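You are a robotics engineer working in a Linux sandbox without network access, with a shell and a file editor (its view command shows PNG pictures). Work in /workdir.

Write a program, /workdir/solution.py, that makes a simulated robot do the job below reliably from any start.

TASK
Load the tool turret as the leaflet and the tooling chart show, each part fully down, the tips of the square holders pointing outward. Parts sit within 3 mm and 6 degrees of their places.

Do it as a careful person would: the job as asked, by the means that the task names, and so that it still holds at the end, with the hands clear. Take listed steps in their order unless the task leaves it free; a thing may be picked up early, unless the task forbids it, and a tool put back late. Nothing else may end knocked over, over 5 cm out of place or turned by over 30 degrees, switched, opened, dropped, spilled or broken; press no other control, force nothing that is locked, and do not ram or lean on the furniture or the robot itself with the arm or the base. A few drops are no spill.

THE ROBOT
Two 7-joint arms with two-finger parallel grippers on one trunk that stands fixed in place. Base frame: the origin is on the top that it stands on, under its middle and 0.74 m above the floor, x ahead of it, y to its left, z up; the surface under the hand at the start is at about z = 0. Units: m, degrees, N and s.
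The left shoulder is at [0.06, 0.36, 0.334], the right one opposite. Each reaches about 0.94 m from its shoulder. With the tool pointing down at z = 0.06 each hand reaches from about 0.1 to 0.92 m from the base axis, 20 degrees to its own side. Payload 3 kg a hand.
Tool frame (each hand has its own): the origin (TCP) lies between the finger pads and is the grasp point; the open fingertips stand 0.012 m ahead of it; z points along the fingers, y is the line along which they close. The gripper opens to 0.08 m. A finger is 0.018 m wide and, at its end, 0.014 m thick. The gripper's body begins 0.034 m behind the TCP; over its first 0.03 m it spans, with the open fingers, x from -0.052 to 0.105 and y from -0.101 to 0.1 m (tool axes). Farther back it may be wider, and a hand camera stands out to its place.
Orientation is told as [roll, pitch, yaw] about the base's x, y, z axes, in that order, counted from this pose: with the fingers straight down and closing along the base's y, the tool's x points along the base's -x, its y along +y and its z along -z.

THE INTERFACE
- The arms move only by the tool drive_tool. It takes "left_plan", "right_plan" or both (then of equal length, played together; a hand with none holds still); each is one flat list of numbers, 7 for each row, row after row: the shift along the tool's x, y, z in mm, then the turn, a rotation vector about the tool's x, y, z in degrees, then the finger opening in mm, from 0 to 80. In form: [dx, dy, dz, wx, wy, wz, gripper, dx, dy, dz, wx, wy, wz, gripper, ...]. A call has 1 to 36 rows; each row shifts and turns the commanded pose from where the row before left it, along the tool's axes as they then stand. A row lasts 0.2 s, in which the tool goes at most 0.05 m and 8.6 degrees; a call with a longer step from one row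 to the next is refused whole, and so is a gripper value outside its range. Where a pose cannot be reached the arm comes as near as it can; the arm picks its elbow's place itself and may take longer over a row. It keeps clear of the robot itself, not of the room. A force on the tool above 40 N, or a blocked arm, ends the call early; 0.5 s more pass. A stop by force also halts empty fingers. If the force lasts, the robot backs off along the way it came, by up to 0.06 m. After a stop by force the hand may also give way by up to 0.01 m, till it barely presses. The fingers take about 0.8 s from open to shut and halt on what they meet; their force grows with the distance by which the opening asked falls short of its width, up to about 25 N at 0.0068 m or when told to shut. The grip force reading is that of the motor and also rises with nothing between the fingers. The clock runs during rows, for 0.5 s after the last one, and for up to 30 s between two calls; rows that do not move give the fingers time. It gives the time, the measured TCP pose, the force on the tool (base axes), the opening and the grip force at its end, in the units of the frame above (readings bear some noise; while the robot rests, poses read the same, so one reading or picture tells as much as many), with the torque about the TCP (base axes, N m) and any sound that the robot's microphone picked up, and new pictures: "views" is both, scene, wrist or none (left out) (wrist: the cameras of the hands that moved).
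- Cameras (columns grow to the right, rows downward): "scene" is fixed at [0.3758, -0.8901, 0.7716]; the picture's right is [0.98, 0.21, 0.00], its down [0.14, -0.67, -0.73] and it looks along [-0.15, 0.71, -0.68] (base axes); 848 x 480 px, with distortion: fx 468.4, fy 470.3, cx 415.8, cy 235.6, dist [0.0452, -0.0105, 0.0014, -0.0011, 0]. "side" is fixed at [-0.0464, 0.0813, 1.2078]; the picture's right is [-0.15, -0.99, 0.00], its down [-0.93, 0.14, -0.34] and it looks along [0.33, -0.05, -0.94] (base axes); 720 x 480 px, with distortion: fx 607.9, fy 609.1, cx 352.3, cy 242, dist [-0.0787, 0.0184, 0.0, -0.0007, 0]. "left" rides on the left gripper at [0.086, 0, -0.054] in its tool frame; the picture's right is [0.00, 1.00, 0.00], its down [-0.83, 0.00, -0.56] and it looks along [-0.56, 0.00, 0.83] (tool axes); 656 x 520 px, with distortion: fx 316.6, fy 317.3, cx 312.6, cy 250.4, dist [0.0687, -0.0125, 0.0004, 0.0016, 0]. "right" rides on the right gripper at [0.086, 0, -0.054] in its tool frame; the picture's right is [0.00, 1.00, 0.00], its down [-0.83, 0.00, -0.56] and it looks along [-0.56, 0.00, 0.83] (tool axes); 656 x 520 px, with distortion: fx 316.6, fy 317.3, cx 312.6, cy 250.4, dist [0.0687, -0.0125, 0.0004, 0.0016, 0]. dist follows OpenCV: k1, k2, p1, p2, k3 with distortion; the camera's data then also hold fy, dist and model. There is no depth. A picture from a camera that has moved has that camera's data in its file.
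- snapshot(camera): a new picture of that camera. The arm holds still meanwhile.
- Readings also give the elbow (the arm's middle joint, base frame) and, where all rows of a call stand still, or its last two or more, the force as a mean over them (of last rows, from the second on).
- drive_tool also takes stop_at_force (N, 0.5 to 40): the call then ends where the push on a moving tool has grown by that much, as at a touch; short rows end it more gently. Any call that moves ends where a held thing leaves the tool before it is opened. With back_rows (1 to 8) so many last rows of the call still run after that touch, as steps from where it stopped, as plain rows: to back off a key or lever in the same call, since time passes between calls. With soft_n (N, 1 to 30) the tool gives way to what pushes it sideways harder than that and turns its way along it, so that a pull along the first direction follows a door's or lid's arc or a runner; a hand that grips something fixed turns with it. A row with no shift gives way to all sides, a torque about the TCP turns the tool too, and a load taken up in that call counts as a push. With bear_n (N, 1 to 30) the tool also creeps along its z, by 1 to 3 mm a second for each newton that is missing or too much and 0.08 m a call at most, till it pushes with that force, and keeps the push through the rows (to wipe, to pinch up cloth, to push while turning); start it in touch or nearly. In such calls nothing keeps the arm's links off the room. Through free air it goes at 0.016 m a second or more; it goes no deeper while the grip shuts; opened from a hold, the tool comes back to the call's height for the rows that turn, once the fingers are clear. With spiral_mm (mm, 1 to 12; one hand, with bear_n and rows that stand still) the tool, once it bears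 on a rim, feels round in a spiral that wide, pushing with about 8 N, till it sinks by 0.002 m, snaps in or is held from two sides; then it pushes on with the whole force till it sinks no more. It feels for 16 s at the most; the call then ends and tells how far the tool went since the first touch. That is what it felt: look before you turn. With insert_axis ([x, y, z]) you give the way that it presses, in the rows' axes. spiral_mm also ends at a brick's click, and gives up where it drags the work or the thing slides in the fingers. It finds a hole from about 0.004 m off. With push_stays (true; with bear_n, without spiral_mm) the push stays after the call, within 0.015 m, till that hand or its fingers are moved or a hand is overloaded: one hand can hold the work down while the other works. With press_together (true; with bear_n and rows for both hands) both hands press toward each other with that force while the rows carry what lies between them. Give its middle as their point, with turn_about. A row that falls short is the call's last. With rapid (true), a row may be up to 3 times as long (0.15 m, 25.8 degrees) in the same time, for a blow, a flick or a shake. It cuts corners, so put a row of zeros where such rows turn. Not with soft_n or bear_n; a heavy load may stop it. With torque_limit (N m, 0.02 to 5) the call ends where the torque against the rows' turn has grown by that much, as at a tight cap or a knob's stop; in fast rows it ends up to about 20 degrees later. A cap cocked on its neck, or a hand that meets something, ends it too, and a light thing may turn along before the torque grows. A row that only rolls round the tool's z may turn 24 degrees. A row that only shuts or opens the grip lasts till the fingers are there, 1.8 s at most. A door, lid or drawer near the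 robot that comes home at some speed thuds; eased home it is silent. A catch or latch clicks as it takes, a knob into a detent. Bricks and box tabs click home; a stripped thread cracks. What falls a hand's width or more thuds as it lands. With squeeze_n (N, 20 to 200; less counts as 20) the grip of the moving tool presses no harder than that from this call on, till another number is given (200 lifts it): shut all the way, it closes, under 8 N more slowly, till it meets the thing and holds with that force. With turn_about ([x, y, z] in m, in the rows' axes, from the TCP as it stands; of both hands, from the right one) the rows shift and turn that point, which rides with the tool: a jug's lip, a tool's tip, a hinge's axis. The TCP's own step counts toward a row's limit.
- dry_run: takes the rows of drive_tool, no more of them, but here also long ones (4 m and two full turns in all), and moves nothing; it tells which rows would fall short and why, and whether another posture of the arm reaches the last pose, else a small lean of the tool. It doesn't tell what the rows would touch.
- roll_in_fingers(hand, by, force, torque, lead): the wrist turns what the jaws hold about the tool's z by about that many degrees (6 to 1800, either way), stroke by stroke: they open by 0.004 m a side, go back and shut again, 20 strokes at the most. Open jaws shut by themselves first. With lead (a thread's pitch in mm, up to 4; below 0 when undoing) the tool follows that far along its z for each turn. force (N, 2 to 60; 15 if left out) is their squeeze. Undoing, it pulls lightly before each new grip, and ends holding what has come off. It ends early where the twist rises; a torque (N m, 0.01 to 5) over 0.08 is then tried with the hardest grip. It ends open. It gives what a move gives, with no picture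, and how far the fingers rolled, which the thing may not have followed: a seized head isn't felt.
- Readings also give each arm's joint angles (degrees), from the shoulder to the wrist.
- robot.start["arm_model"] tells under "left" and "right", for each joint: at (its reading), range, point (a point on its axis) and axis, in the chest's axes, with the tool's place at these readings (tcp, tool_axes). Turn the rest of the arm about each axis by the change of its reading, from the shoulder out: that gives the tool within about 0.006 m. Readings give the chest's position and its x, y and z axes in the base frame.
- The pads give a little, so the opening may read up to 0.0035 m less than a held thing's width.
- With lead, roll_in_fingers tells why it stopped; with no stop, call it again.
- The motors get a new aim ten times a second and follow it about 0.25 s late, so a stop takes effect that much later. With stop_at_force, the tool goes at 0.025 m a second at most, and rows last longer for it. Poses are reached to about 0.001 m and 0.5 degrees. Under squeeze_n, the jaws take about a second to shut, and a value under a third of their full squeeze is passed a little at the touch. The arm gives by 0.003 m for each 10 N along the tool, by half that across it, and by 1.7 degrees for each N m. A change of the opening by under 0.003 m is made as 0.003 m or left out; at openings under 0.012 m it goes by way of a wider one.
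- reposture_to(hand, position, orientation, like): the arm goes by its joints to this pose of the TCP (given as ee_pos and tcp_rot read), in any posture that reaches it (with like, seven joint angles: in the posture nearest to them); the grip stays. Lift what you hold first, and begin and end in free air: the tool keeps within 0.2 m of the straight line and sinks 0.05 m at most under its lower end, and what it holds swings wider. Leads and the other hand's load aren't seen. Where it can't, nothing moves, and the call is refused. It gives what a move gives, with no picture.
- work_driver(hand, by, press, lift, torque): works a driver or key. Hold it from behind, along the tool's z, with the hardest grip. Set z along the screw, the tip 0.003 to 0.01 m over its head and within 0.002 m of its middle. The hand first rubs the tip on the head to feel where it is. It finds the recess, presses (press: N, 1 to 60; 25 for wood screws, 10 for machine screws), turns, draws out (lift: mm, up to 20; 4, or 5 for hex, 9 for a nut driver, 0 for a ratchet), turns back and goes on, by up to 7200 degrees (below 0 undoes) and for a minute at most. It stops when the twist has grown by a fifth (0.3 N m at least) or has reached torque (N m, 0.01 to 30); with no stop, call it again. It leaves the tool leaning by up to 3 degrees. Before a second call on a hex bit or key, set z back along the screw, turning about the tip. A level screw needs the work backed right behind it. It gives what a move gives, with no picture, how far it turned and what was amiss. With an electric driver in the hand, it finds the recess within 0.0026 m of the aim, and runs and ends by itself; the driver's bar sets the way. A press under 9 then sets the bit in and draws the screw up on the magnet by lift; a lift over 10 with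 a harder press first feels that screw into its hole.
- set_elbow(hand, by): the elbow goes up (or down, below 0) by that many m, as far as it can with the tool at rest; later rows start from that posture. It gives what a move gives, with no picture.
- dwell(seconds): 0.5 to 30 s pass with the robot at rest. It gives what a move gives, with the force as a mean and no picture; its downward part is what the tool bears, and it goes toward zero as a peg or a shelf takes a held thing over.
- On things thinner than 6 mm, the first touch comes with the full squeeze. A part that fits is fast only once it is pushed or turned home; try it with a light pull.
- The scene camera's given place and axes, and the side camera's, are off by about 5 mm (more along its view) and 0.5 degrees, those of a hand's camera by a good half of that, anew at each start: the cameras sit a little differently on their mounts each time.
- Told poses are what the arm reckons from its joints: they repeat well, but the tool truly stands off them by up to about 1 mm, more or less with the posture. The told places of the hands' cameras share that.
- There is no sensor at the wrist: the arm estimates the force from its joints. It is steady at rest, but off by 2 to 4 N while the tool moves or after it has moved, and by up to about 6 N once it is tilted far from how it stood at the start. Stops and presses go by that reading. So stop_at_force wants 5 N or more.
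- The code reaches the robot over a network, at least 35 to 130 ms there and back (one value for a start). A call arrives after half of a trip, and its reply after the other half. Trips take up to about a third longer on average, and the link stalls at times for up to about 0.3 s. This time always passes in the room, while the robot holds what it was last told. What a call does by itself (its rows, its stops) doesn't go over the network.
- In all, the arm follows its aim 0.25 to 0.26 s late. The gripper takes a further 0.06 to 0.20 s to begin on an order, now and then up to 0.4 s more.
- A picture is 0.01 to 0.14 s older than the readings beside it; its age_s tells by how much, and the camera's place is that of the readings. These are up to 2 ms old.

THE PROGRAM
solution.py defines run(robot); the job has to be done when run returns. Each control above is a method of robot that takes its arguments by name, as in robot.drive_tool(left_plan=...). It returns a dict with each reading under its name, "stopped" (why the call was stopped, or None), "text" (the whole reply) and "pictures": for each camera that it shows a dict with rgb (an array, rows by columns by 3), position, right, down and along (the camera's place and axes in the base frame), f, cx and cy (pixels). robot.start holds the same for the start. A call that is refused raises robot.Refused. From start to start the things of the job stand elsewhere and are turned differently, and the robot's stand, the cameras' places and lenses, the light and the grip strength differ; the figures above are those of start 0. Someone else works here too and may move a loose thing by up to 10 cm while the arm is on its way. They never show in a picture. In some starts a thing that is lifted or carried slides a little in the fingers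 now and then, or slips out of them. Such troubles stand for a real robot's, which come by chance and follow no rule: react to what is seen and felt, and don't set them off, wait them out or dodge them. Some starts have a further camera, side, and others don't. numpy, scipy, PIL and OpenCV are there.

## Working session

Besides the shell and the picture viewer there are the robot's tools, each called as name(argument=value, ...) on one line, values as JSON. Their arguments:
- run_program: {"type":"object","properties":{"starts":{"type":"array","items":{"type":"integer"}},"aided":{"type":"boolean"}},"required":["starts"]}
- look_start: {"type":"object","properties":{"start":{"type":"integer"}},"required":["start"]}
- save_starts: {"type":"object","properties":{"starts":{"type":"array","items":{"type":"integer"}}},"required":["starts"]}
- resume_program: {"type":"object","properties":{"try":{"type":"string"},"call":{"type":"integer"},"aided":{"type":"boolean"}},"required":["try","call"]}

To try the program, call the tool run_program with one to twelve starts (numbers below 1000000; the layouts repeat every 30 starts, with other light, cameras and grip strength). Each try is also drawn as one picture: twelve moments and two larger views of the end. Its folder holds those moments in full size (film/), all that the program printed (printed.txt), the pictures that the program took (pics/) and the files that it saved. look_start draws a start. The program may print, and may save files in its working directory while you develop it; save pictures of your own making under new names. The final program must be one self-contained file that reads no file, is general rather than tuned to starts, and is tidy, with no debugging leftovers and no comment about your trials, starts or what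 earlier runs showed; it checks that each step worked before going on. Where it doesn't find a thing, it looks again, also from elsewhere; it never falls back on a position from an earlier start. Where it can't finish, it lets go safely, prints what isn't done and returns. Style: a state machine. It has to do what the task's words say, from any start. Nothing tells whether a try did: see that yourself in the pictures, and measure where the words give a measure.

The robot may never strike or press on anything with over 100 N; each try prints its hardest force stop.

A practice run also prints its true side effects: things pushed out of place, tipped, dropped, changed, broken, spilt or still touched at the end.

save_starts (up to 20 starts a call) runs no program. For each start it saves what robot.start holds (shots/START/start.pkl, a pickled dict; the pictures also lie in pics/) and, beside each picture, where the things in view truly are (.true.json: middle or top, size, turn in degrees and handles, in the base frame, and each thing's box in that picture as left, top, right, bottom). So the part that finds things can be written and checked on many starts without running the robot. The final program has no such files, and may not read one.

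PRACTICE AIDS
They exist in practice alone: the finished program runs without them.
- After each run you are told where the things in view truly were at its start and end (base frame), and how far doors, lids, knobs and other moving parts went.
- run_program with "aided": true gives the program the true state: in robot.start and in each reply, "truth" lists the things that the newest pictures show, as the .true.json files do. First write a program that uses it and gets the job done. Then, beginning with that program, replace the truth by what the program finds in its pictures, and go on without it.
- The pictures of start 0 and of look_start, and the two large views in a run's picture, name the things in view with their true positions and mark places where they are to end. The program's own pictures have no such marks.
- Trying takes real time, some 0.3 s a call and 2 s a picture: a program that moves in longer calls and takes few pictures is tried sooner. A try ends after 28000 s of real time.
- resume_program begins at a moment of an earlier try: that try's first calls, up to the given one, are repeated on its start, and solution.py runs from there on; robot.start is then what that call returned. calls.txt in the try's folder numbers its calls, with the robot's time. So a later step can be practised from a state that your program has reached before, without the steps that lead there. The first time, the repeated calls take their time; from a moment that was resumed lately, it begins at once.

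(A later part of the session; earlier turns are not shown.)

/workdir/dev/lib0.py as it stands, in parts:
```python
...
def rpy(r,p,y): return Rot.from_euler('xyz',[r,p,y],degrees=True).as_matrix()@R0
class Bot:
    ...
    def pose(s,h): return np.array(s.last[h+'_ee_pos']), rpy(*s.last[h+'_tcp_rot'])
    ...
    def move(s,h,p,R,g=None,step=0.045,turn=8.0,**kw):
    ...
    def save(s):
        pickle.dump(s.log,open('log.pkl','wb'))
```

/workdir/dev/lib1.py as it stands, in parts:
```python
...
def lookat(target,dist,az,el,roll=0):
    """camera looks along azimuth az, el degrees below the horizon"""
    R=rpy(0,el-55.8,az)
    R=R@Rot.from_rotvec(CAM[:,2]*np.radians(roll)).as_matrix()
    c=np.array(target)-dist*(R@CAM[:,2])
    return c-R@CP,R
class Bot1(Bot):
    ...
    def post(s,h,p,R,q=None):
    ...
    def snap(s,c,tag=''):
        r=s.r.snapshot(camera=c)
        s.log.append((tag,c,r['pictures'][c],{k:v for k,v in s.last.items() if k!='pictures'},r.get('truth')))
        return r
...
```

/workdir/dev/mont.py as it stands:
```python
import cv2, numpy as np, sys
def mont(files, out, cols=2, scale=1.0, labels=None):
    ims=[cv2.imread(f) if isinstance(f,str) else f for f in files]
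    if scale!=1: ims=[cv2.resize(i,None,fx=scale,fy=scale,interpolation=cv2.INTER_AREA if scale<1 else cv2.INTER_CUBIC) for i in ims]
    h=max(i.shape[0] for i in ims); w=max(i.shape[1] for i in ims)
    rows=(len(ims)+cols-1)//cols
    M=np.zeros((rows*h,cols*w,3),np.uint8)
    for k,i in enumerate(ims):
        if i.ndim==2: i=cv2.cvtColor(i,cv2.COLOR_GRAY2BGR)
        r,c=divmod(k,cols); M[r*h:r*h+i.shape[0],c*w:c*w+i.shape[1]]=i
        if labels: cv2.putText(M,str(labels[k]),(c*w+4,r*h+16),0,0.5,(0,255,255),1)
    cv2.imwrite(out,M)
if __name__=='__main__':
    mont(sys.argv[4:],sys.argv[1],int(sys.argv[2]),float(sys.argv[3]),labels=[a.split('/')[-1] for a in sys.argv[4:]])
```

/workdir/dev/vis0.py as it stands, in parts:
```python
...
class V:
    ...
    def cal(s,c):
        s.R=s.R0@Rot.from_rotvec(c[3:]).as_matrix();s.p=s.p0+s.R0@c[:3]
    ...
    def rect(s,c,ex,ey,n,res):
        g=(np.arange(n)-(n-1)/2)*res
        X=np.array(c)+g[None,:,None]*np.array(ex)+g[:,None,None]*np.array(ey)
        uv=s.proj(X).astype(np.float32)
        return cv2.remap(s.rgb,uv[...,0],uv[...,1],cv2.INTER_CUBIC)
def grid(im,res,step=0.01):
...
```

View /workdir/view/a.png

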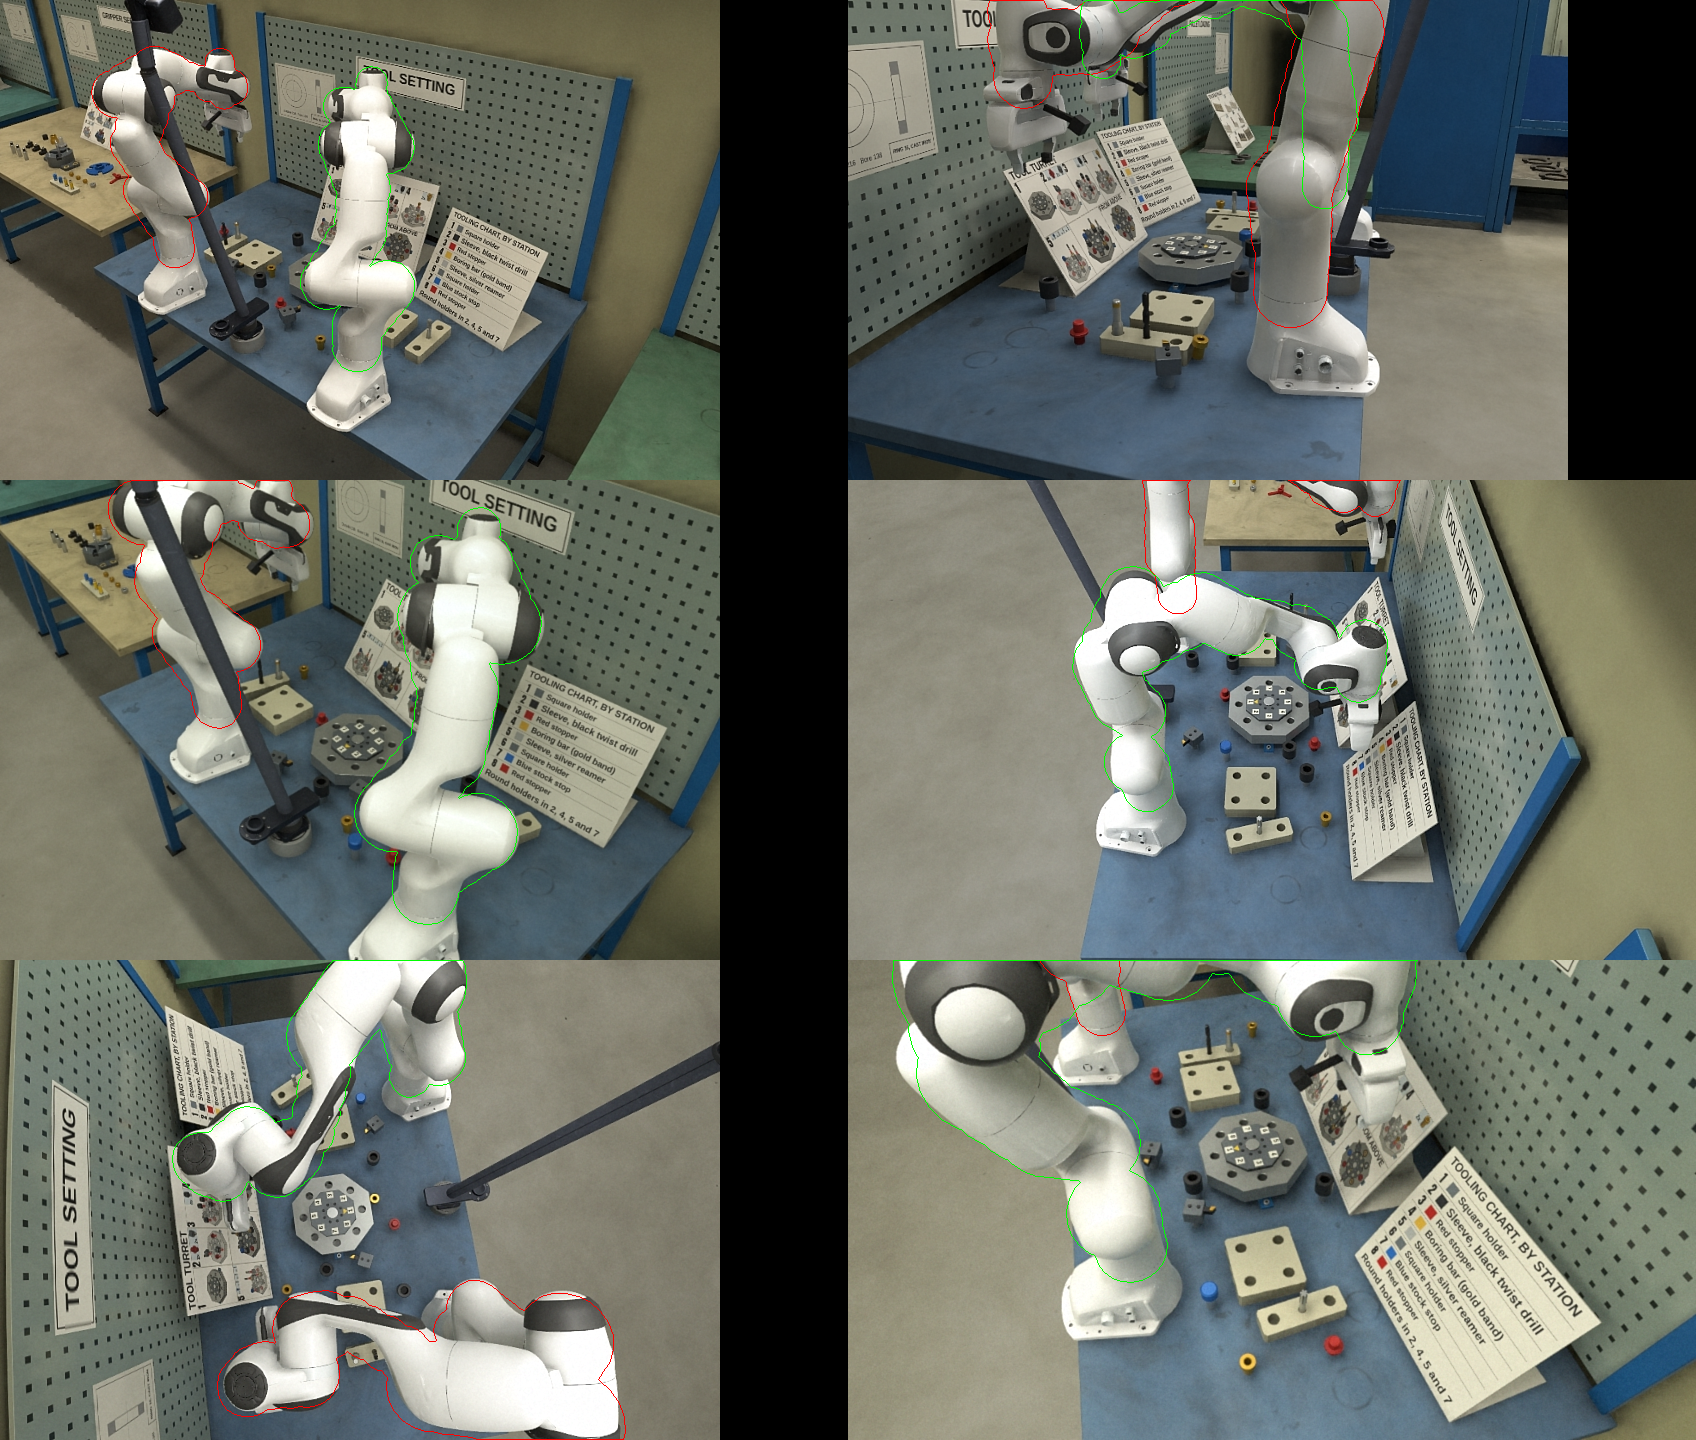

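View /workdir/view/b.png

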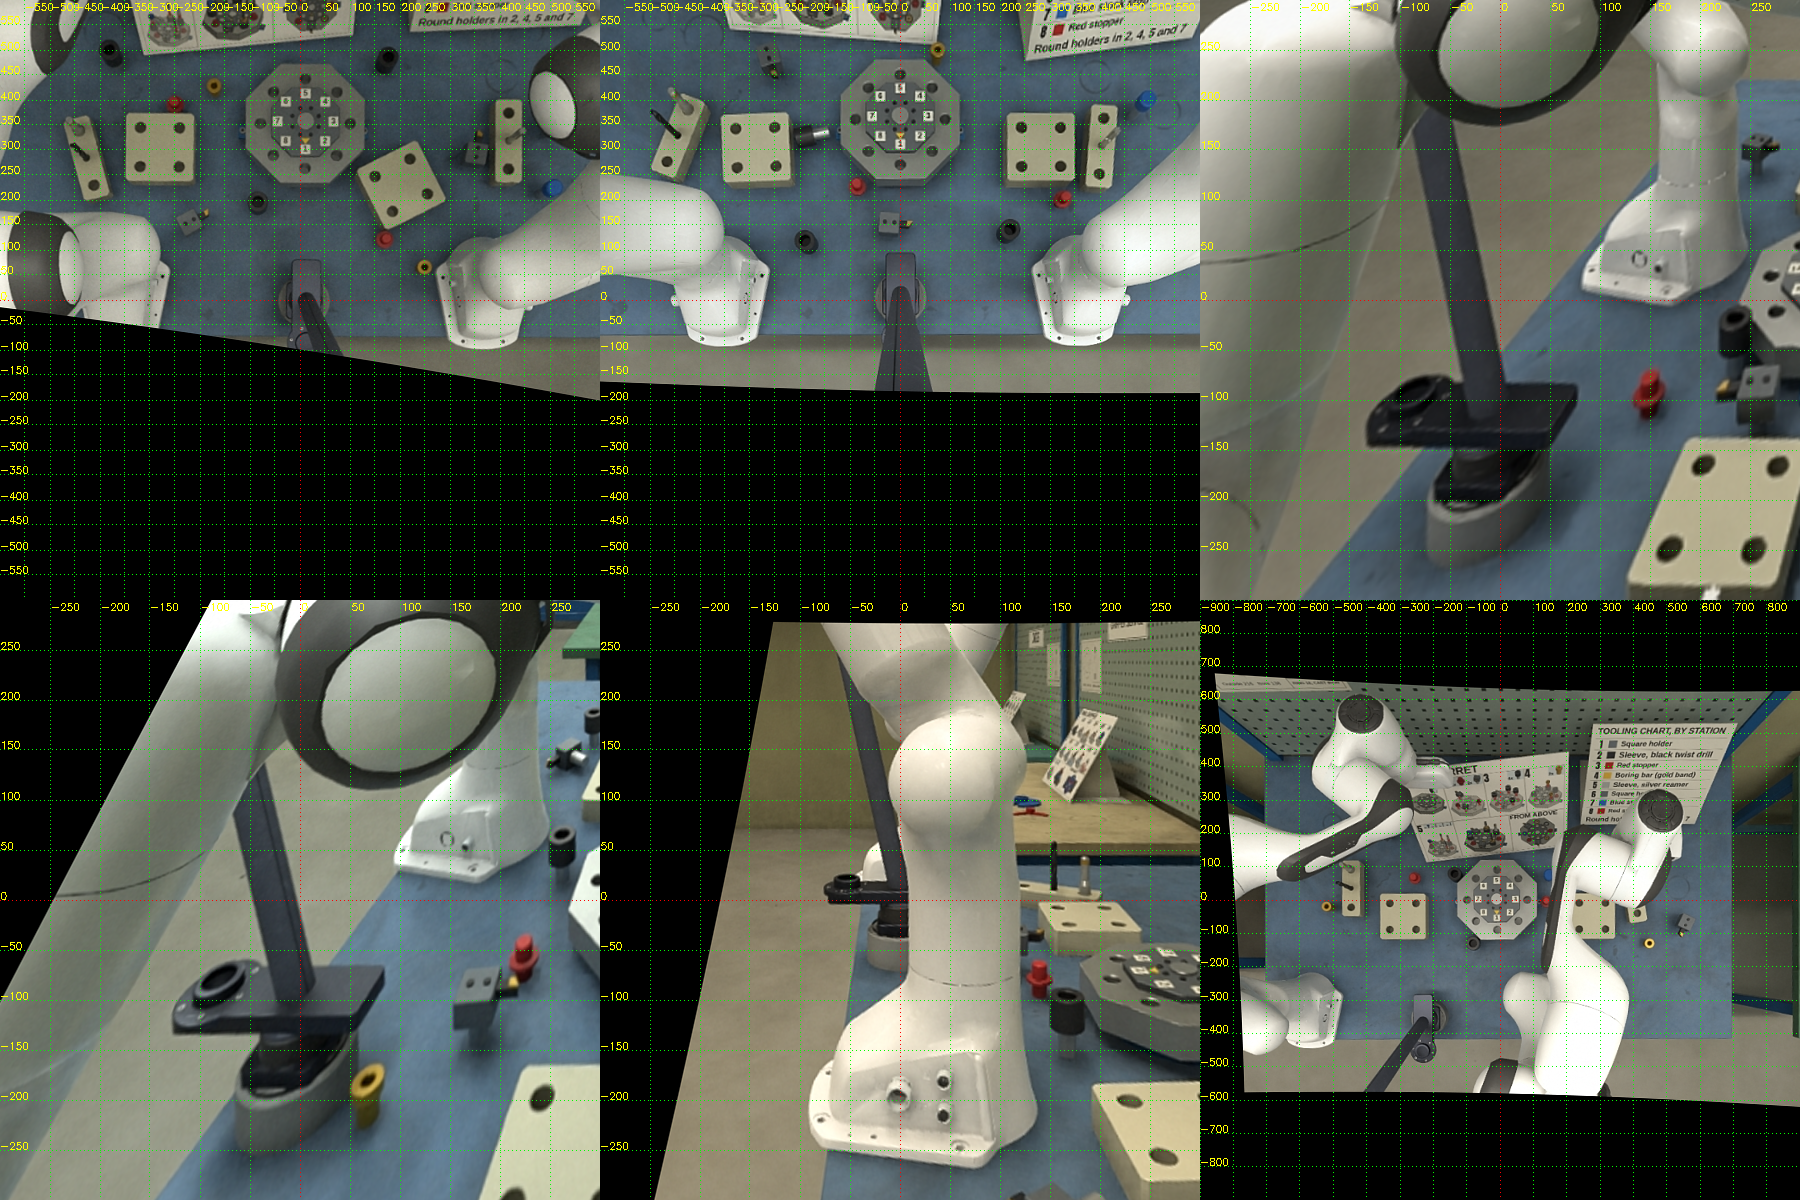

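```bash
cd /workdir; cat > solution.py <<'E'
import sys; sys.path.insert(0,'/workdir/dev')
from lib1 import *
def st(k): a=np.pi+(k-1)*np.pi/4; return np.array([.3402+.086*np.cos(a),.0004+.086*np.sin(a)])
def run(robot):
    b=Bot1(robot)
    home={'left':[0.42,0.45,0.36],'right':[0.42,-0.45,0.36]}
    b.post('right',home['right'],rpy(0,0,0));b.post('left',home['left'],rpy(0,0,0))
    def show(names):
        r=robot.snapshot(camera='side')
        for t in r['truth']:
            if t['name'] in names and np.hypot(t['centre'][0]-.34,t['centre'][1])<.13: print('   TRUE',t['name'],t['centre'],t['yaw'],t['tilt'],t['foot_top_z'])
    jobs=[('right','square tool holder',None,0.052,-10,0,1,0,0.054-0.032,40),
          ('left','blanking stopper',(.386,.254),0.038,0,0,8,-45,0.054-0.02,20),
          ('left','round tool holder',(.475,.374),0.056,0,0,5,0,0.054-0.032,39),
          ('right','round tool holder',(.463,-.157),0.056,0,0,4,-45,0.054-0.032,39),
          ('left','round tool holder',(.187,.09),0.056,-60,0,7,-90,0.054-0.032,39),
          ('left','reducing sleeve',(.419,.176),0.036,0,0,5,0,0.09-0.026,28),
          ('right','reamer',(.315,-.4),0.075,90,0,5,0,0.1-0.03,13),
          ('left','boring bar',(.332,.441),0.075,-74,0,4,-45,0.09-0.03,14),
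          ('right','stock stop',(.217,-.474),0.06,-30,25,7,None,0.09-0.03,32),
          ('left','twist drill',(.279,.426),0.1,-74,15,None,None,0,12)]
    for h,name,xy,z,yaw,tilt,k,yaw2,bottom,w in jobs:
        print('=====',name)
        o='left' if h=='right' else 'right';sg=1 if h=='left' else -1
        if xy is None: xy=np.array([.295,-.329])-0.012*np.array([np.cos(np.radians(-10)),np.sin(np.radians(-10))])
        p=np.r_[xy,z];R=rpy(0,tilt,yaw)
        if name=='twist drill': R=Rot.from_euler('y',15,degrees=True).as_matrix()@rpy(0,0,0)
        b.move(h,b.pose(h)[0],b.pose(h)[1],g=min(80,w+30))
        if not b.post(h,p+[0,0,0.085],R): continue
        b.snap(h,'hover '+name)
        b.move(h,p,R,step=0.02);b.snap(h,'at '+name)
        r=b.move(h,p,R,g=0,squeeze_n=30);b.last=robot.dwell(seconds=0.5);print('grip',b.last[h+'_width'],b.last[h+'_finger_force'],b.last[h+'_force'])
        b.move(h,p+[0,0,0.085],R,step=0.02);b.last=robot.dwell(seconds=1);print('lifted',b.last[h+'_width'],b.last[h+'_force'])
        b.snap(h,'held '+name)
        P=np.array([0.40,0.06*sg,0.30])
        b.post(h,P,rpy(0,tilt,-90*sg) if not tilt else rpy(0,tilt,0))
        b.post(o,*lookat(P-[0,0,z/2-0.01],0.19 if not tilt else 0.24,90*sg,3));b.snap(o,'side '+name)
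        if not tilt:
            b.post(o,*lookat(P-[0,0,z/2-0.01],0.3,90*sg,3));b.post(h,P,rpy(0,0,0));b.post(o,*lookat(P-[0,0,z/2-0.01],0.24,90*sg,-10));b.snap(o,'side2 '+name)
        b.post(o,home[o],rpy(0,0,0))
        if k is None: break
        base=0.004 if name in('reamer','boring bar') else 0
        R2=rpy(0,tilt,yaw2 if yaw2 is not None else 90)
        if name.startswith('square'): R2=rpy(0,0,180) 
        seat=np.r_[st(k),bottom+z-base]
        if not b.post(h,seat+[0,0,0.055],R2): continue
        b.snap(h,'over '+name)
        b.move(h,seat+[0,0,0.04],R2)
        r=b.move(h,seat-[0,0,0.012],R2,step=0.005,stop_at_force=10)
        print('tcp z',b.pose(h)[0][2],'bottom',b.pose(h)[0][2]-z+base)
        if b.pose(h)[0][2]-seat[2]>0.012:
            b.last=robot.drive_tool(**{h+'_plan':[0,0,0,0,0,0,0]*2},bear_n=10,spiral_mm=4,insert_axis=[float(x) for x in R2.T@[0,0,-1]]);print(b.last['text'][:400]);print('tcp',b.pose(h)[0]-seat,'bottom',b.pose(h)[0][2]-z+base)
        b.snap(h,'in '+name)
        b.move(h,*b.pose(h),g=w+12);b.move(h,b.pose(h)[0]+[0,0,0.08],R2,step=0.03);b.snap(h,'done '+name);show([name])
        b.post(h,[0.4,0.1*sg,0.3],rpy(0,0,0));b.post(h,home[h],rpy(0,0,0))
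    b.save()
E
```

```text
(no output)
```

run_program(starts=[0], aided=true)

```text
start 0: the program ran to its end; ended at 247 s after 199 calls; force stops 0; side effects: turret drill is still touched; turret stop is still touched; picture: runs/006_start0/film.png
truly, at the start (base frame, m): round tool holder middle [0.475, 0.374, 0.034], turned 93.0 degrees; round tool holder middle [0.187, 0.09, 0.034], turned -27.0 degrees; round tool holder middle [0.339, -0.485, 0.034], turned -4.0 degrees; round tool holder middle [0.463, -0.157, 0.034], turned -68.0 degrees; square tool holder middle [0.155, 0.21, 0.033], turned -62.0 degrees; square tool holder middle [0.295, -0.329, 0.033], turned -10.0 degrees; blanking stopper middle [0.386, 0.254, 0.022], turned 129.0 degrees; blanking stopper middle [0.122, -0.16, 0.022], turned -76.0 degrees; reducing sleeve middle [0.419, 0.176, 0.019], turned 107.0 degrees; reducing sleeve middle [0.067, -0.235, 0.019], turned -113.0 degrees; twist drill middle [0.279, 0.426, 0.062], turned -74.0 degrees; reamer middle [0.315, -0.4, 0.049], turned -90.0 degrees; boring bar middle [0.332, 0.441, 0.05], turned -74.0 degrees; stock stop middle [0.217, -0.474, 0.034], turned 35.0 degrees; leaflet middle [0.609, 0.12, 0.133], turned -84.0 degrees; tooling chart middle [0.644, -0.378, 0.133], turned -88.0 degrees
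truly, at the end (base frame, m): round tool holder middle [0.426, 0.0, 0.058], turned 94.0 degrees; round tool holder middle [0.34, 0.086, 0.058], turned -56.0 degrees; round tool holder middle [0.339, -0.485, 0.034], turned -4.0 degrees; round tool holder middle [0.401, -0.061, 0.058], turned -112.0 degrees; square tool holder middle [0.155, 0.21, 0.033], turned -62.0 degrees; square tool holder middle [0.459, -0.421, 0.02], turned -30.0 degrees; blanking stopper middle [0.279, 0.061, 0.058], turned 84.0 degrees; blanking stopper middle [0.122, -0.16, 0.022], turned -76.0 degrees; reducing sleeve middle [0.067, -0.235, 0.019], turned -113.0 degrees; twist drill middle [0.4, 0.06, 0.262], turned -75.0 degrees; reamer middle [0.315, -0.4, 0.049], turned -90.0 degrees; boring bar middle [0.331, 0.441, 0.05], turned -75.0 degrees; stock stop middle [0.431, -0.45, 0.336], turned 67.0 degrees; leaflet middle [0.609, 0.12, 0.133], turned -84.0 degrees; tooling chart middle [0.644, -0.378, 0.133], turned -88.0 degrees; tool stand middle [0.315, -0.4, 0.016], turned -90.0 degrees
 0.16 ] [ 41. -69. -76. 170. -73.  71. -43.] it found no way there; nothing moved
===== stock stop
right err [0. 0. 0.] [0. 0. 0.] F [2.5, -1.4, -1.1] w 0.0615 q [-12.0, -32.9, -1.8, 146.3, -1.2, 66.4, -13.1] stop None clk 213.1 0.5
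post right [-0.3  0.3 -0.1] [-0.1  0.1 -0.1] want [ 26 -71 -79 170 -59  92  43] dq [-1.3  5.1  2.   0.5  2.5 -4.1 -2.5] None 2.9 2.3
right err [ 0.6 -0.4 -0.1] [0.3 0.  0.1] F [-0.9, 0.7, 0.6] w 0.0615 q [38.4, -11.1, -82.9, 173.7, -28.2, 36.3, 15.1] stop None clk 218.6 1.5
right err [ 0.1 -0.1  0.3] [-0.3 -0.2 -0.1] F [0.8, -1.6, 0.7] w 0.0316 q [37.1, -11.8, -82.4, 173.8, -28.8, 36.4, 15.0] stop None clk 220.0 1.2
grip 0.0316 25.0 [0.8, -1.7, 0.6]
right err [-0.4 -0.2 -0.2] [0.1 0.  0.2] F [0.7, -1.8, -1.9] w 0.0316 q [10.0, -40.7, -57.0, 173.2, -37.1, 67.0, 24.0] stop None clk 222.6 1.8
lifted 0.0316 [0.5, -1.5, -1.2]
refused [ 0.4  -0.06  0.3 ] [ -1.  -3.  36. 124.  16.  80.  29.] it found no way there; nothing moved
post left [-0.3 -0.4  0.3] [-0.2  0.1 -0.1] want [  20  -26    6  154   73   52 -113] dq [ 0.5 -0.1 -0.3  0.1 -0.  -0.4  0.2] None 3.2 3.6
post left [ 0.2  0.7 -0.2] [ 0.1 -0.1  0.1] want [-12 -33  -2 146  -1  67 -13] dq [ 0.2  0.1 -0.3  0.  -0.  -0.1 -0.2] None 3.2 3.8
refused [0.34  0.086 0.175] [ 52.  21.  10. 113. -16.  70. -19.] it found no way there; nothing moved
===== twist drill
left err [ 0.1 -0.4 -0.2] [0.  0.  0.1] F [-0.1, -2.0, 0.3] w 0.0435 q [-11.6, -32.8, -2.3, 146.3, -1.2, 66.4, -13.2] stop None clk 231.3 0.9
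post left [-0.1 -0.2  0.2] [-0.2  0.1  0. ] want [ 42 -71 -67 169 -57  88  31] dq [-1.7  3.5  1.9  0.4  2.  -3.  -1.7] None 2.5 3.3
left err [0.7 0.3 0. ] [ 0.2 -0.1  0.1] F [0.3, -0.3, -0.8] w 0.0435 q [38.8, -30.1, -70.1, 173.4, -50.7, 46.5, 19.8] stop None clk 236.0 2.9
left err [-0.2 -0.2  0. ] [-0.3 -0.1 -0. ] F [0.7, -0.8, -1.0] w 0.0116 q [38.6, -30.0, -69.6, 173.6, -51.0, 46.5, 20.3] stop None clk 237.3 1.8
grip 0.0116 25.2 [0.6, -1.0, -1.0]
left err [-0.6  0.2 -0.4] [ 0.4  0.1 -0.2] F [0.4, 1.1, -2.8] w 0.0116 q [27.9, -51.3, -52.0, 171.8, -41.7, 70.8, 17.8] stop None clk 239.9 3.2
lifted 0.0116 [0.5, 1.0, -2.7]
post left [ 0.1 -0.2  0.2] [0.  0.  0.2] want [ 33  -7   5 130  10  69  33] dq [ 1.6  0.  -1.6  0.1 -0.2 -0.1 -0. ] None 2.7 5.1
refused [ 0.4   -0.085  0.308] [  15.  -24.   11.  155.   76.   52. -117.] it found no way there; nothing moved
post right [ 0.4 -0.1  0. ] [-0.2  0.1  0.2] want [-12 -33  -2 146  -1  67 -13] dq [ 0.1  0.2 -0.2 -0.2  0.1  0.2  0.1] None 2.4 4.8
```

```bash
cd /workdir; grep -vE "^post|err \[" runs/006_start0/printed.txt | grep -vE "^(left|right|chest)" | cut -c1-220; grep -B1 -A1 "tcp z" runs/006_start0/printed.txt | cut -c1-300 | grep err; python3 - <<'E'
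import sys; sys.path.insert(0,'/workdir/dev')
from mont import mont
import pickle
L=pickle.load(open('/workdir/runs/006_start0/log.pkl','rb'))
print([(i,l[0]) for i,l in enumerate(L)])
for tag in ('side','held'):
    I=[i for i,l in enumerate(L) if l[0].startswith(tag) and not (tag=='side' and i>25 and 'round' in l[0])]
    mont([L[i][2]['rgb'][::-1,::-1,::-1][40:440,128:528].copy() for i in I],f'/workdir/view/{tag}.png',5,1,labels=I)
E
```

```text
===== square tool holder
grip 0.0399 24.8 [2.6, -2.1, 2.0]
lifted 0.0399 [1.3, -0.8, -6.1]
refused [ 0.4  -0.06  0.3 ] [ 31. -14.  10. 139.   3.  55. -51.] it found no way there; nothing moved
refused [ 0.4  -0.06  0.3 ] [ 31. -14.  10. 139.   3.  55.  39.] it found no way there; nothing moved
refused [0.254 0.    0.129] [  -1.    1.   63.  155.   -2.   25. -117.] it found no way there; nothing moved
===== blanking stopper
grip 0.0189 24.7 [0.2, -0.9, -0.1]
lifted 0.0189 [-0.1, -1.5, -1.0]
refused [ 0.4   -0.035  0.337] [  36.  -22.   -1.  150.   73.   43. -109.] it found no way there; nothing moved
refused [ 0.4   -0.145  0.342] [  12.  -31.    3.  156.   65.   60. -113.] it found no way there; nothing moved
clock: 55.0
stopped in row 10 (left hand): the force on the tool changed by as much as was asked; the commanded pose now lies on the row's line, as far along as the tool got
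tcp z 0.0739 bottom 0.035899999999999994
   TRUE blanking stopper [0.279, 0.061, 0.058] 84.0 0 [0.036, 0.08]
===== round tool holder
grip 0.0388 25.4 [-0.8, -1.2, -1.3]
lifted 0.0388 [-0.3, 0.6, -5.2]
clock: 90.8
stopped in row 10 (left hand): the force on the tool changed by as much as was asked; the commanded pose now lies on the row's line, as far along as the tool got
tcp z 0.0796 bottom 0.023600000000000003
   TRUE round tool holder [0.426, 0.0, 0.058] 94.0 0 [0.024, 0.092]
===== round tool holder
grip 0.0386 25.1 [3.4, 0.4, -0.1]
lifted 0.0386 [0.7, -0.6, -3.7]
clock: 127.7
stopped in row 10 (right hand): the force on the tool changed by as much as was asked; the commanded pose now lies on the row's line, as far along as the tool got
tcp z 0.0804 bottom 0.024399999999999998
   TRUE round tool holder [0.426, 0.0, 0.058] 94.0 0 [0.024, 0.092]
   TRUE round tool holder [0.401, -0.061, 0.058] -112.0 0 [0.024, 0.092]
===== round tool holder
grip 0.0388 25.0 [2.8, -0.3, 0.3]
lifted 0.0388 [0.0, -1.7, -5.0]
clock: 167.2
stopped in row 10 (left hand): the force on the tool changed by as much as was asked; the commanded pose now lies on the row's line, as far along as the tool got
tcp z 0.08 bottom 0.024
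   TRUE round tool holder [0.426, 0.0, 0.058] 94.0 0 [0.024, 0.092]
   TRUE round tool holder [0.34, 0.086, 0.058] -56.0 0 [0.024, 0.092]
   TRUE round tool holder [0.401, -0.061, 0.058] -112.0 0 [0.024, 0.092]
===== reducing sleeve
grip 0.0275 25.3 [-0.4, -0.2, -0.7]
lifted 0.0275 [-0.9, -0.8, -2.8]
clock: 204.4
stopped in row 10 (left hand): the force on the tool changed by as much as was asked; the commanded pose now lies on the row's line, as far along as the tool got
tcp z 0.1044 bottom 0.06840000000000002
   TRUE reducing sleeve [0.426, 0.0, 0.085] 107.0 0 [0.066, 0.104]
===== reamer
refused [ 0.315 -0.4    0.16 ] [ 47. -91. -81. 174. -81.  92. -49.] it found no way there; nothing moved
===== boring bar
refused [0.332 0.441 0.16 ] [ 41. -69. -76. 170. -73.  71. -43.] it found no way there; nothing moved
===== stock stop
grip 0.0316 25.0 [0.8, -1.7, 0.6]
lifted 0.0316 [0.5, -1.5, -1.2]
refused [ 0.4  -0.06  0.3 ] [ -1.  -3.  36. 124.  16.  80.  29.] it found no way there; nothing moved
refused [0.34  0.086 0.175] [ 52.  21.  10. 113. -16.  70. -19.] it found no way there; nothing moved
===== twist drill
grip 0.0116 25.2 [0.6, -1.0, -1.0]
lifted 0.0116 [0.5, 1.0, -2.7]
refused [ 0.4   -0.085  0.308] [  15.  -24.   11.  155.   76.   52. -117.] it found no way there; nothing moved
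left err [ 0.   0.  -0.2] [-0.1 -0.   0. ] F [-0.1, -1.1, -0.5] w 0.032 q [38.5, 7.1, 13.3, 160.7, -8.6, 12.3, 15.3] stop None clk 56.0 1.4
left err [-1.2  0.8  0.1] [0. 0. 0.] F [-0.2, -0.2, -0.1] w 0.0508 q [36.5, 20.8, 7.2, 134.5, -5.6, 25.0, 48.7] stop None clk 92.0 1.4
right err [ 0.3 -0.9  0. ] [0. 0. 0.] F [2.4, -0.9, 1.0] w 0.0507 q [36.3, 14.1, 4.3, 146.0, -3.1, 19.8, 88.3] stop None clk 128.7 0.9
left err [ 0.3 -0.2  0.2] [0. 0. 0.] F [-1.3, 0.8, 0.1] w 0.0508 q [32.2, 7.8, 10.8, 157.1, -5.4, 15.2, -41.9] stop None clk 168.4 1.0
left err [ 0.   0.1 -0.1] [ 0.   0.1 -0. ] F [-0.1, -0.2, 0.1] w 0.0396 q [33.4, 17.6, 10.5, 134.6, -6.4, 28.4, 48.9] stop None clk 205.4 1.1
[(0, 'hover square tool holder'), (1, 'at square tool holder'), (2, 'held square tool holder'), (3, 'side square tool holder'), (4, 'side2 square tool holder'), (5, 'hover blanking stopper'), (6, 'at blanking stopper'), (7, 'held blanking stopper'), (8, 'side blanking stopper'), (9, 'side2 blanking stopper'), (10, 'over blanking stopper'), (11, 'in blanking stopper'), (12, 'done blanking stopper'), (13, 'hover round tool holder'), (14, 'at round tool holder'), (15, 'held round tool holder'), (16, 'side round tool holder'), (17, 'side2 round tool holder'), (18, 'over round tool holder'), (19, 'in round tool holder'), (20, 'done round tool holder'), (21, 'hover round tool holder'), (22, 'at round tool holder'), (23, 'held round tool holder'), (24, 'side round tool holder'), (25, 'side2 round tool holder'), (26, 'over round tool holder'), (27, 'in round tool holder'), (28, 'done round tool holder'), (29, 'hover round tool holder'), (30, 'at round tool holder'), (31, 'held round tool holder'), (32, 'side round tool holder'), (33, 'side2 round tool holder'), (34, 'over round tool holder'), (35, 'in round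 tool holder'), (36, 'done round tool holder'), (37, 'hover reducing sleeve'), (38, 'at reducing sleeve'), (39, 'held reducing sleeve'), (40, 'side reducing sleeve'), (41, 'side2 reducing sleeve'), (42, 'over reducing sleeve'), (43, 'in reducing sleeve'), (44, 'done reducing sleeve'), (45, 'hover stock stop'), (46, 'at stock stop'), (47, 'held stock stop'), (48, 'side stock stop'), (49, 'hover twist drill'), (50, 'at twist drill'), (51, 'held twist drill'), (52, 'side twist drill')]
```

View /workdir/view/side.png

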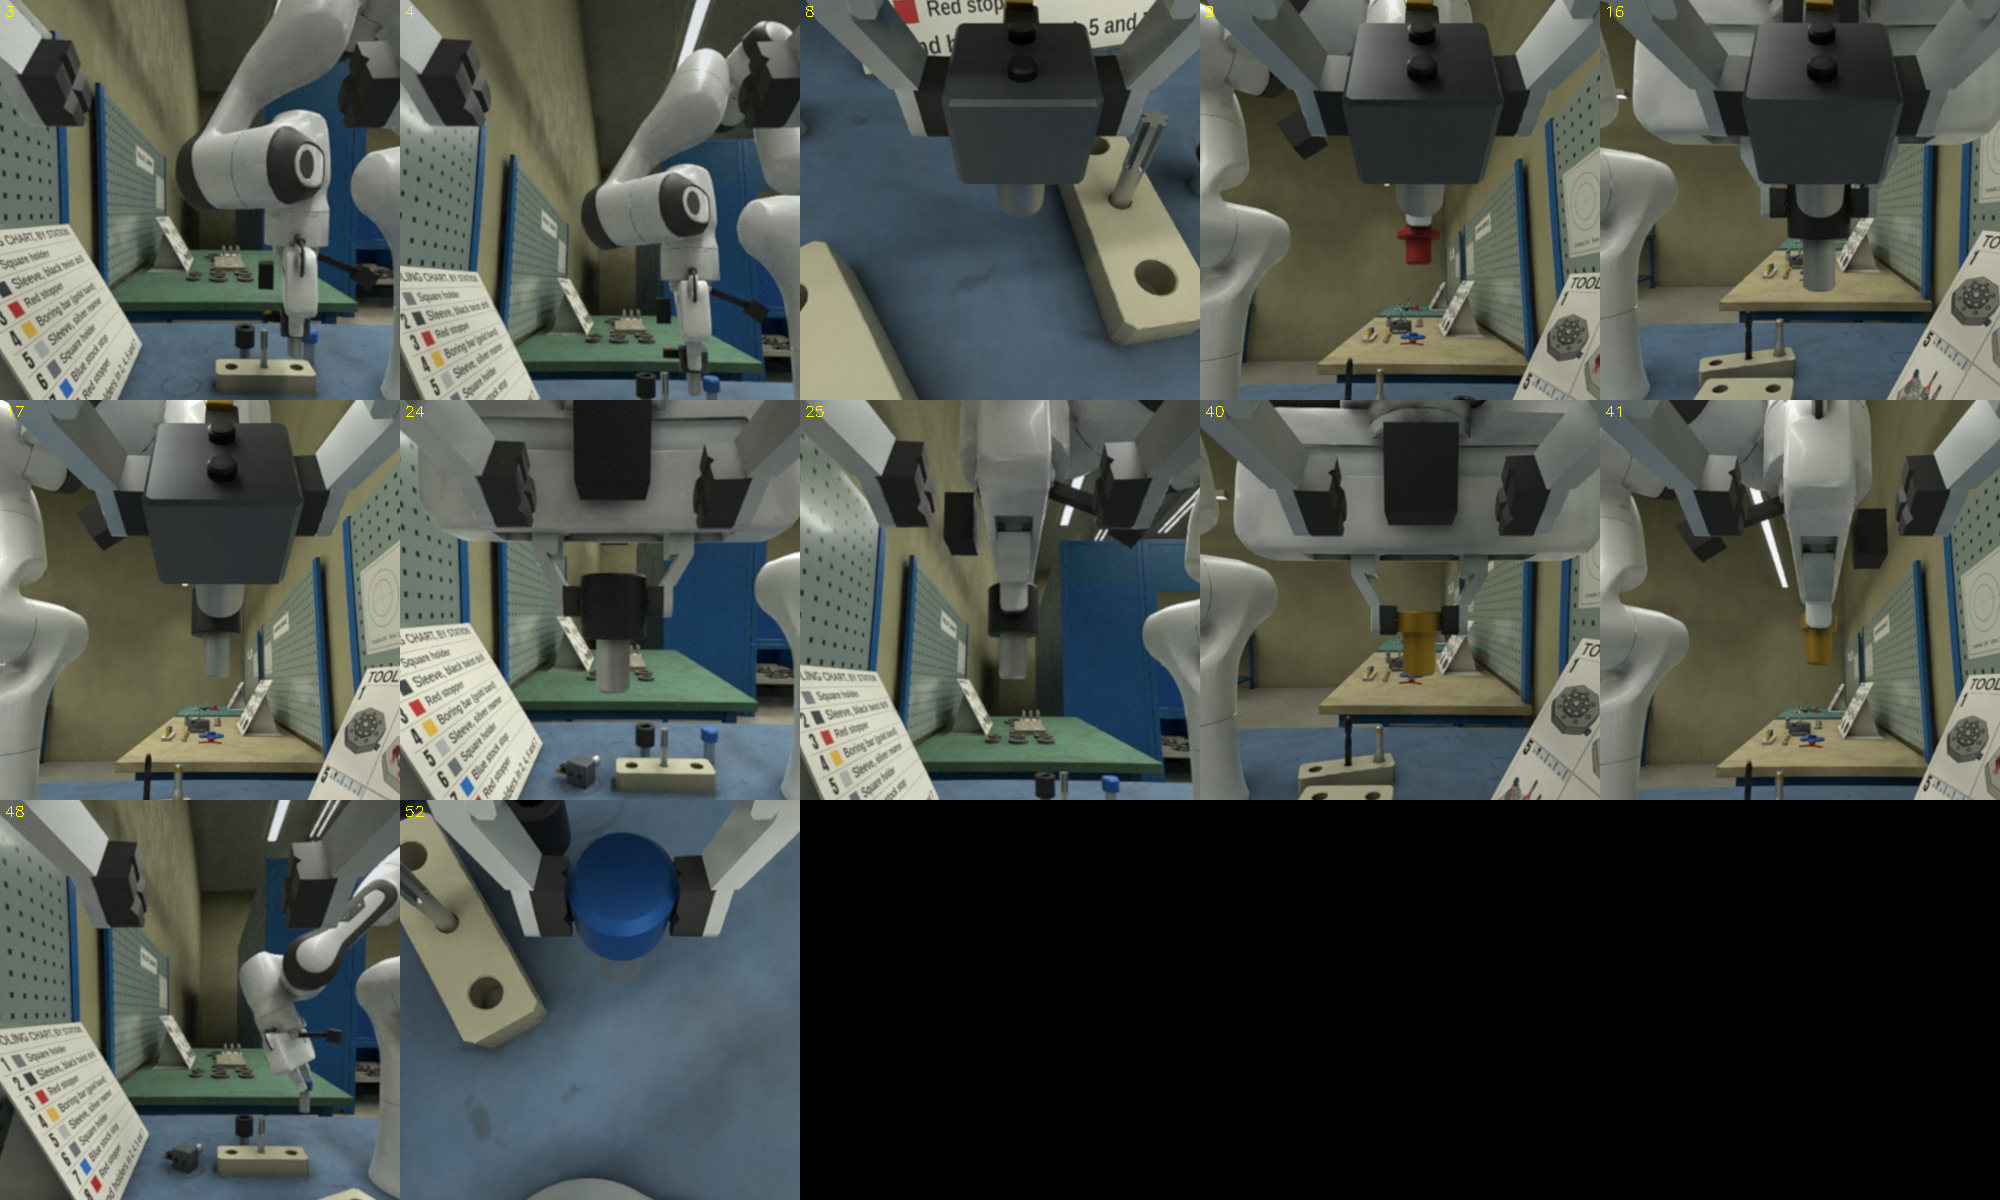

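View /workdir/view/held.png

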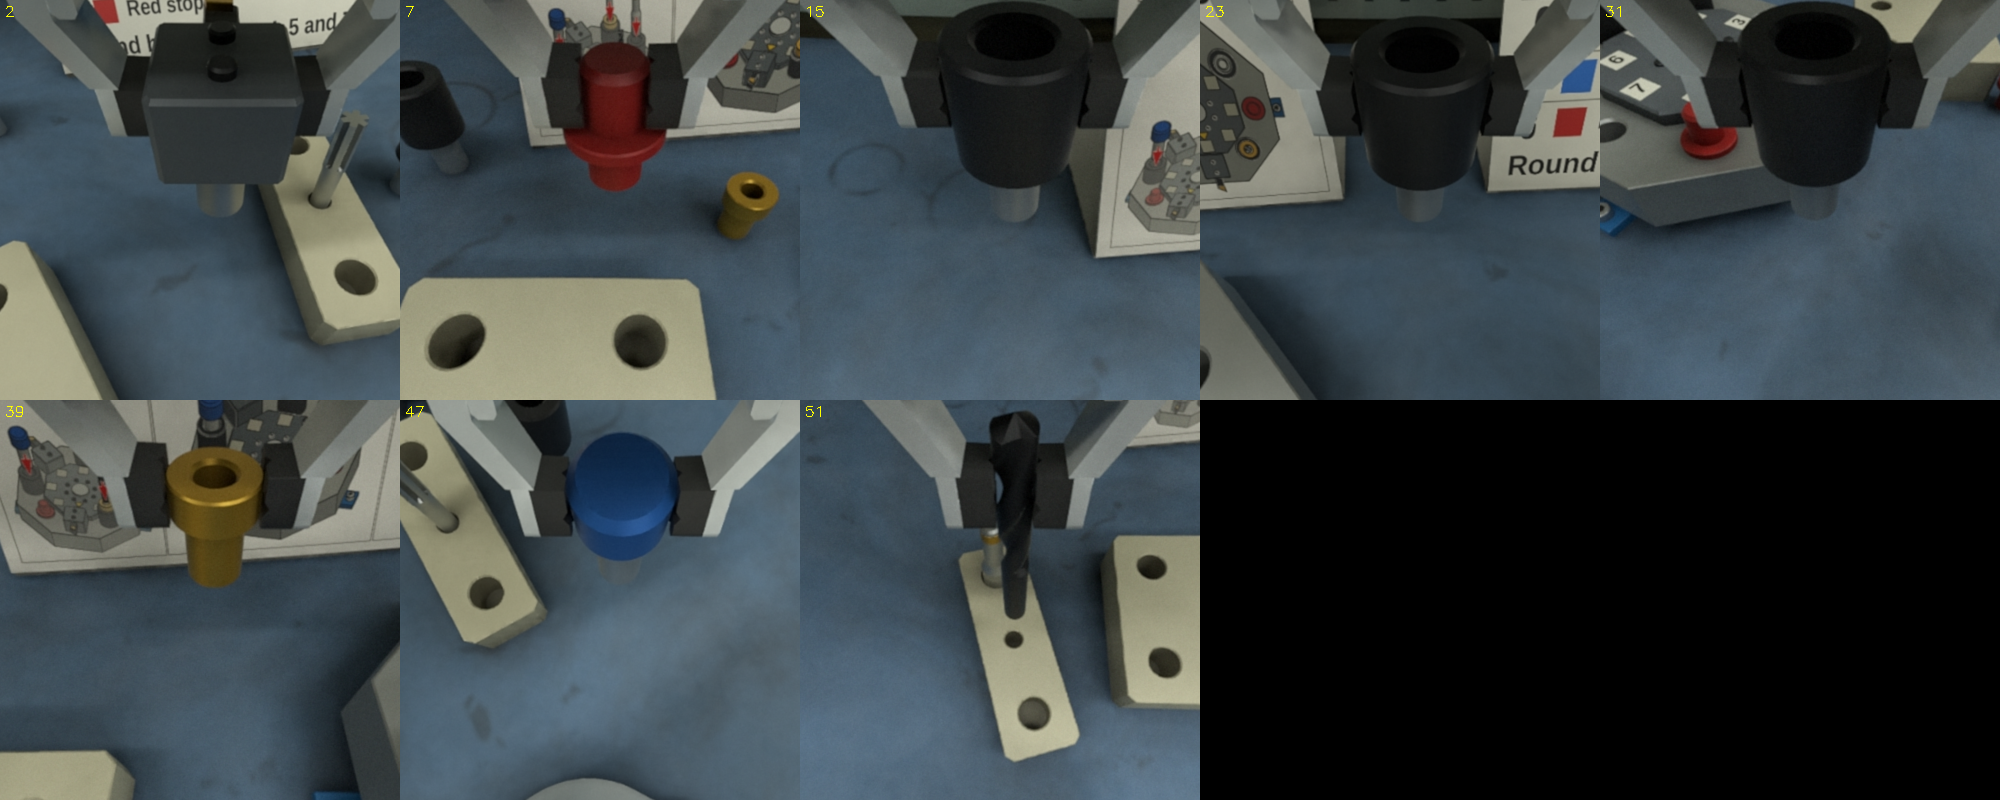

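```bash
cd /workdir/dev; sed -n 1,30p ../runs/006_start0/printed.txt | cut -c1-200 | grep -E "post|err|refused"; cat > m3.py <<'E'
from vis0 import *
from mont import mont
L=[V(l) for l in pickle.load(open('/workdir/runs/006_start0/log.pkl','rb'))]
x=np.load('cal0.npy')
for v in L: v.cal(x[:6] if v.hand=='left' else x[6:12])
ims=[]
for i,ax in ((9,0),(24,1),(25,0),(40,1),(41,0),(4,0),(48,0),(3,0)):
    v=L[i];o='left' if v.hand=='right' else 'right';p=np.array(v.rd[o+'_ee_pos']);R=rpy(*v.rd[o+'_tcp_rot'])
    if i==48: R=rpy(0,0,0)
    ims.append(grid(v.rect(p+R[:,2]*0.02,R[:,ax],R[:,2],480,0.0002),0.0002,0.01)[:,:,::-1].copy())
mont(ims,'/workdir/view/a.png',4)
ims=[]
for i,c,s in ((0,(328,270),150),(1,(328,370),240),(49,(328,250),260),(48,(440,125),100),(2,(200,330),160),(13,(328,260),140),(44,(328,300),200),(45,(328,260),160)):
    im=L[i].rgb[max(0,c[1]-s//2):c[1]+s//2,c[0]-s//2:c[0]+s//2][::-1,::-1,::-1]
    ims.append(cv2.resize(np.clip(im*1.5,0,255).astype(np.uint8),None,fx=480/s,fy=480/s,interpolation=cv2.INTER_CUBIC))
mont(ims,'/workdir/view/b.png',4)
E
python3 m3.py
```

```text
post right [-0.4 -0.3  0.3] [ 0.1 -0.1  0. ] want [-12 -33  -2 146  -1  67 -13] dq [ 0.6 -0.1 -0.5  0.1 -0.4 -0.   0.3] None 2.2 1.5
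post left [-0.1  0.2  0.1] [0. 0. 0.] want [-12 -33  -2 146  -1  67 -13] dq [ 0.3 -0.  -0.3  0.  -0.2  0.1  0.2] None 1.8 1.4
right err [ 0.  -0.1  0. ] [0. 0. 0.] F [1.9, -0.8, -0.8] w 0.07 q [-11.2, -32.9, -2.4, 146.3, -1.7, 66.5, -12.6] stop None clk 4.9 0.6
post right [-0.7 -0.1  0.2] [ 0.1 -0.1  0. ] want [  93  -15  -74  159  149  -29 -123] dq [ 1.1 -2.1  0.2  0.8 -3.9 -1.   4.8] None 4.2 3.7
right err [ 0.7  0.4 -0.3] [-0.2  0.2  0.2] F [1.7, -0.3, -0.3] w 0.07 q [154.3, -15.8, -129.1, 163.9, 116.9, -13.3, -83.2] stop None clk 10.8 1.2
right err [-0.6  0.3  0.2] [ 0.2  0.1 -0.3] F [2.6, -2.0, 1.9] w 0.0399 q [155.7, -15.3, -129.7, 164.4, 116.0, -13.2, -82.0] stop None clk 12.3 1.7
right err [-0.5 -0.2  0.5] [-0.1 -0.   0. ] F [1.5, -0.5, -5.7] w 0.0399 q [93.7, -16.8, -74.0, 159.2, 146.2, -29.9, -119.5] stop None clk 14.9 2.3
refused [ 0.4  -0.06  0.3 ] [ 31. -14.  10. 139.   3.  55. -51.] it found no way there; nothing moved
post left [-0.3 -0.1 -0.3] [ 0.1 -0.1  0.1] want [  29  -21    5  150   76   45 -111] dq [ 0.1  0.1 -0.2  0.   0.1  0.2 -0.2] None 4.0 5.6
post left [0.  0.5 0.3] [-0.  -0.3  0.1] want [   7  -31    7  156   67   62 -115] dq [-0.4 -0.1  0.1  0.1  0.3  0.2 -0.4] None 1.4 1.9
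refused [ 0.4  -0.06  0.3 ] [ 31. -14.  10. 139.   3.  55.  39.] it found no way there; nothing moved
post left [ 0.4 -0.2  0. ] [ 0.1  0.2 -0. ] want [  34  -21  -13  157   85   54 -131] dq [-0.9  0.1  0.9 -0.1 -0.   0.2  0.2] None 1.6 2.1
post left [0.3 0.3 0.7] [0.1 0.1 0.1] want [-12 -33  -2 146  -1  67 -13] dq [ 0.1  0.1 -0.1 -0.2 -0.   0.2 -0.1] None 3.5 4.9
refused [0.254 0.    0.129] [  -1.    1.   63.  155.   -2.   25. -117.] it found no way there; nothing moved
left err [ 0.1 -0.4 -1.1] [0. 0. 0.] F [-0.7, 0.4, -1.1] w 0.05 q [-11.7, -32.7, -2.1, 146.2, -1.2, 66.6, -13.1] stop None clk 28.1 1.4
post left [ 0.5  0.1 -0.2] [0.  0.1 0. ] want [ 14  -8   4 167   1  21  17] dq [-0.7  0.1  0.7 -0.1  0.2  0.1 -0.2] None 1.9 2.9
left err [-0.8  0.1 -0.3] [-0.   0.1  0.1] F [0.1, -1.0, -0.6] w 0.05 q [15.1, 12.9, 1.6, 163.9, -4.8, 3.3, 21.3] stop None clk 31.6 2.2
left err [0.3 0.3 0.3] [ 0.  -0.2  0.1] F [0.4, -0.9, -0.2] w 0.0189 q [15.9, 12.9, 0.8, 163.9, -5.1, 3.0, 21.7] stop None clk 33.1 1.9
left err [-0.4  0.3 -0.5] [ 0.  -0.2  0.1] F [-0.1, -1.2, -1.2] w 0.0189 q [13.7, -7.8, 4.8, 166.7, 1.5, 20.8, 16.9] stop None clk 35.8 2.7
post left [0.  0.  0.5] [ 0.   0.1 -0.2] want [ 31 -14  10 139   3  55 -51] dq [ 2.6  0.1 -2.5 -0.1 -0.9  0.2  0.9] None 2.4 4.0
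refused [ 0.4   -0.035  0.337] [  36.  -22.   -1.  150.   73.   43. -109.] it found no way there; nothing moved
refused [ 0.4   -0.145  0.342] [  12.  -31.    3.  156.   65.   60. -113.] it found no way there; nothing moved
post left [0.2 0.1 0.4] [-0.1 -0.   0.1] want [ 31 -14  10 139   3  55  39] dq [-0.9 -0.   0.9 -0.1  0.2  0.2 -0.2] None 3.0 4.0
post right [ 0.2 -0.3 -0.1] [-0.2  0.3 -0.2] want [  47  -23  -25  157   81   49 -129] dq [-1.5  0.3  1.5 -0.2 -0.1  0.6  0.1] None 3.6 6.1
```

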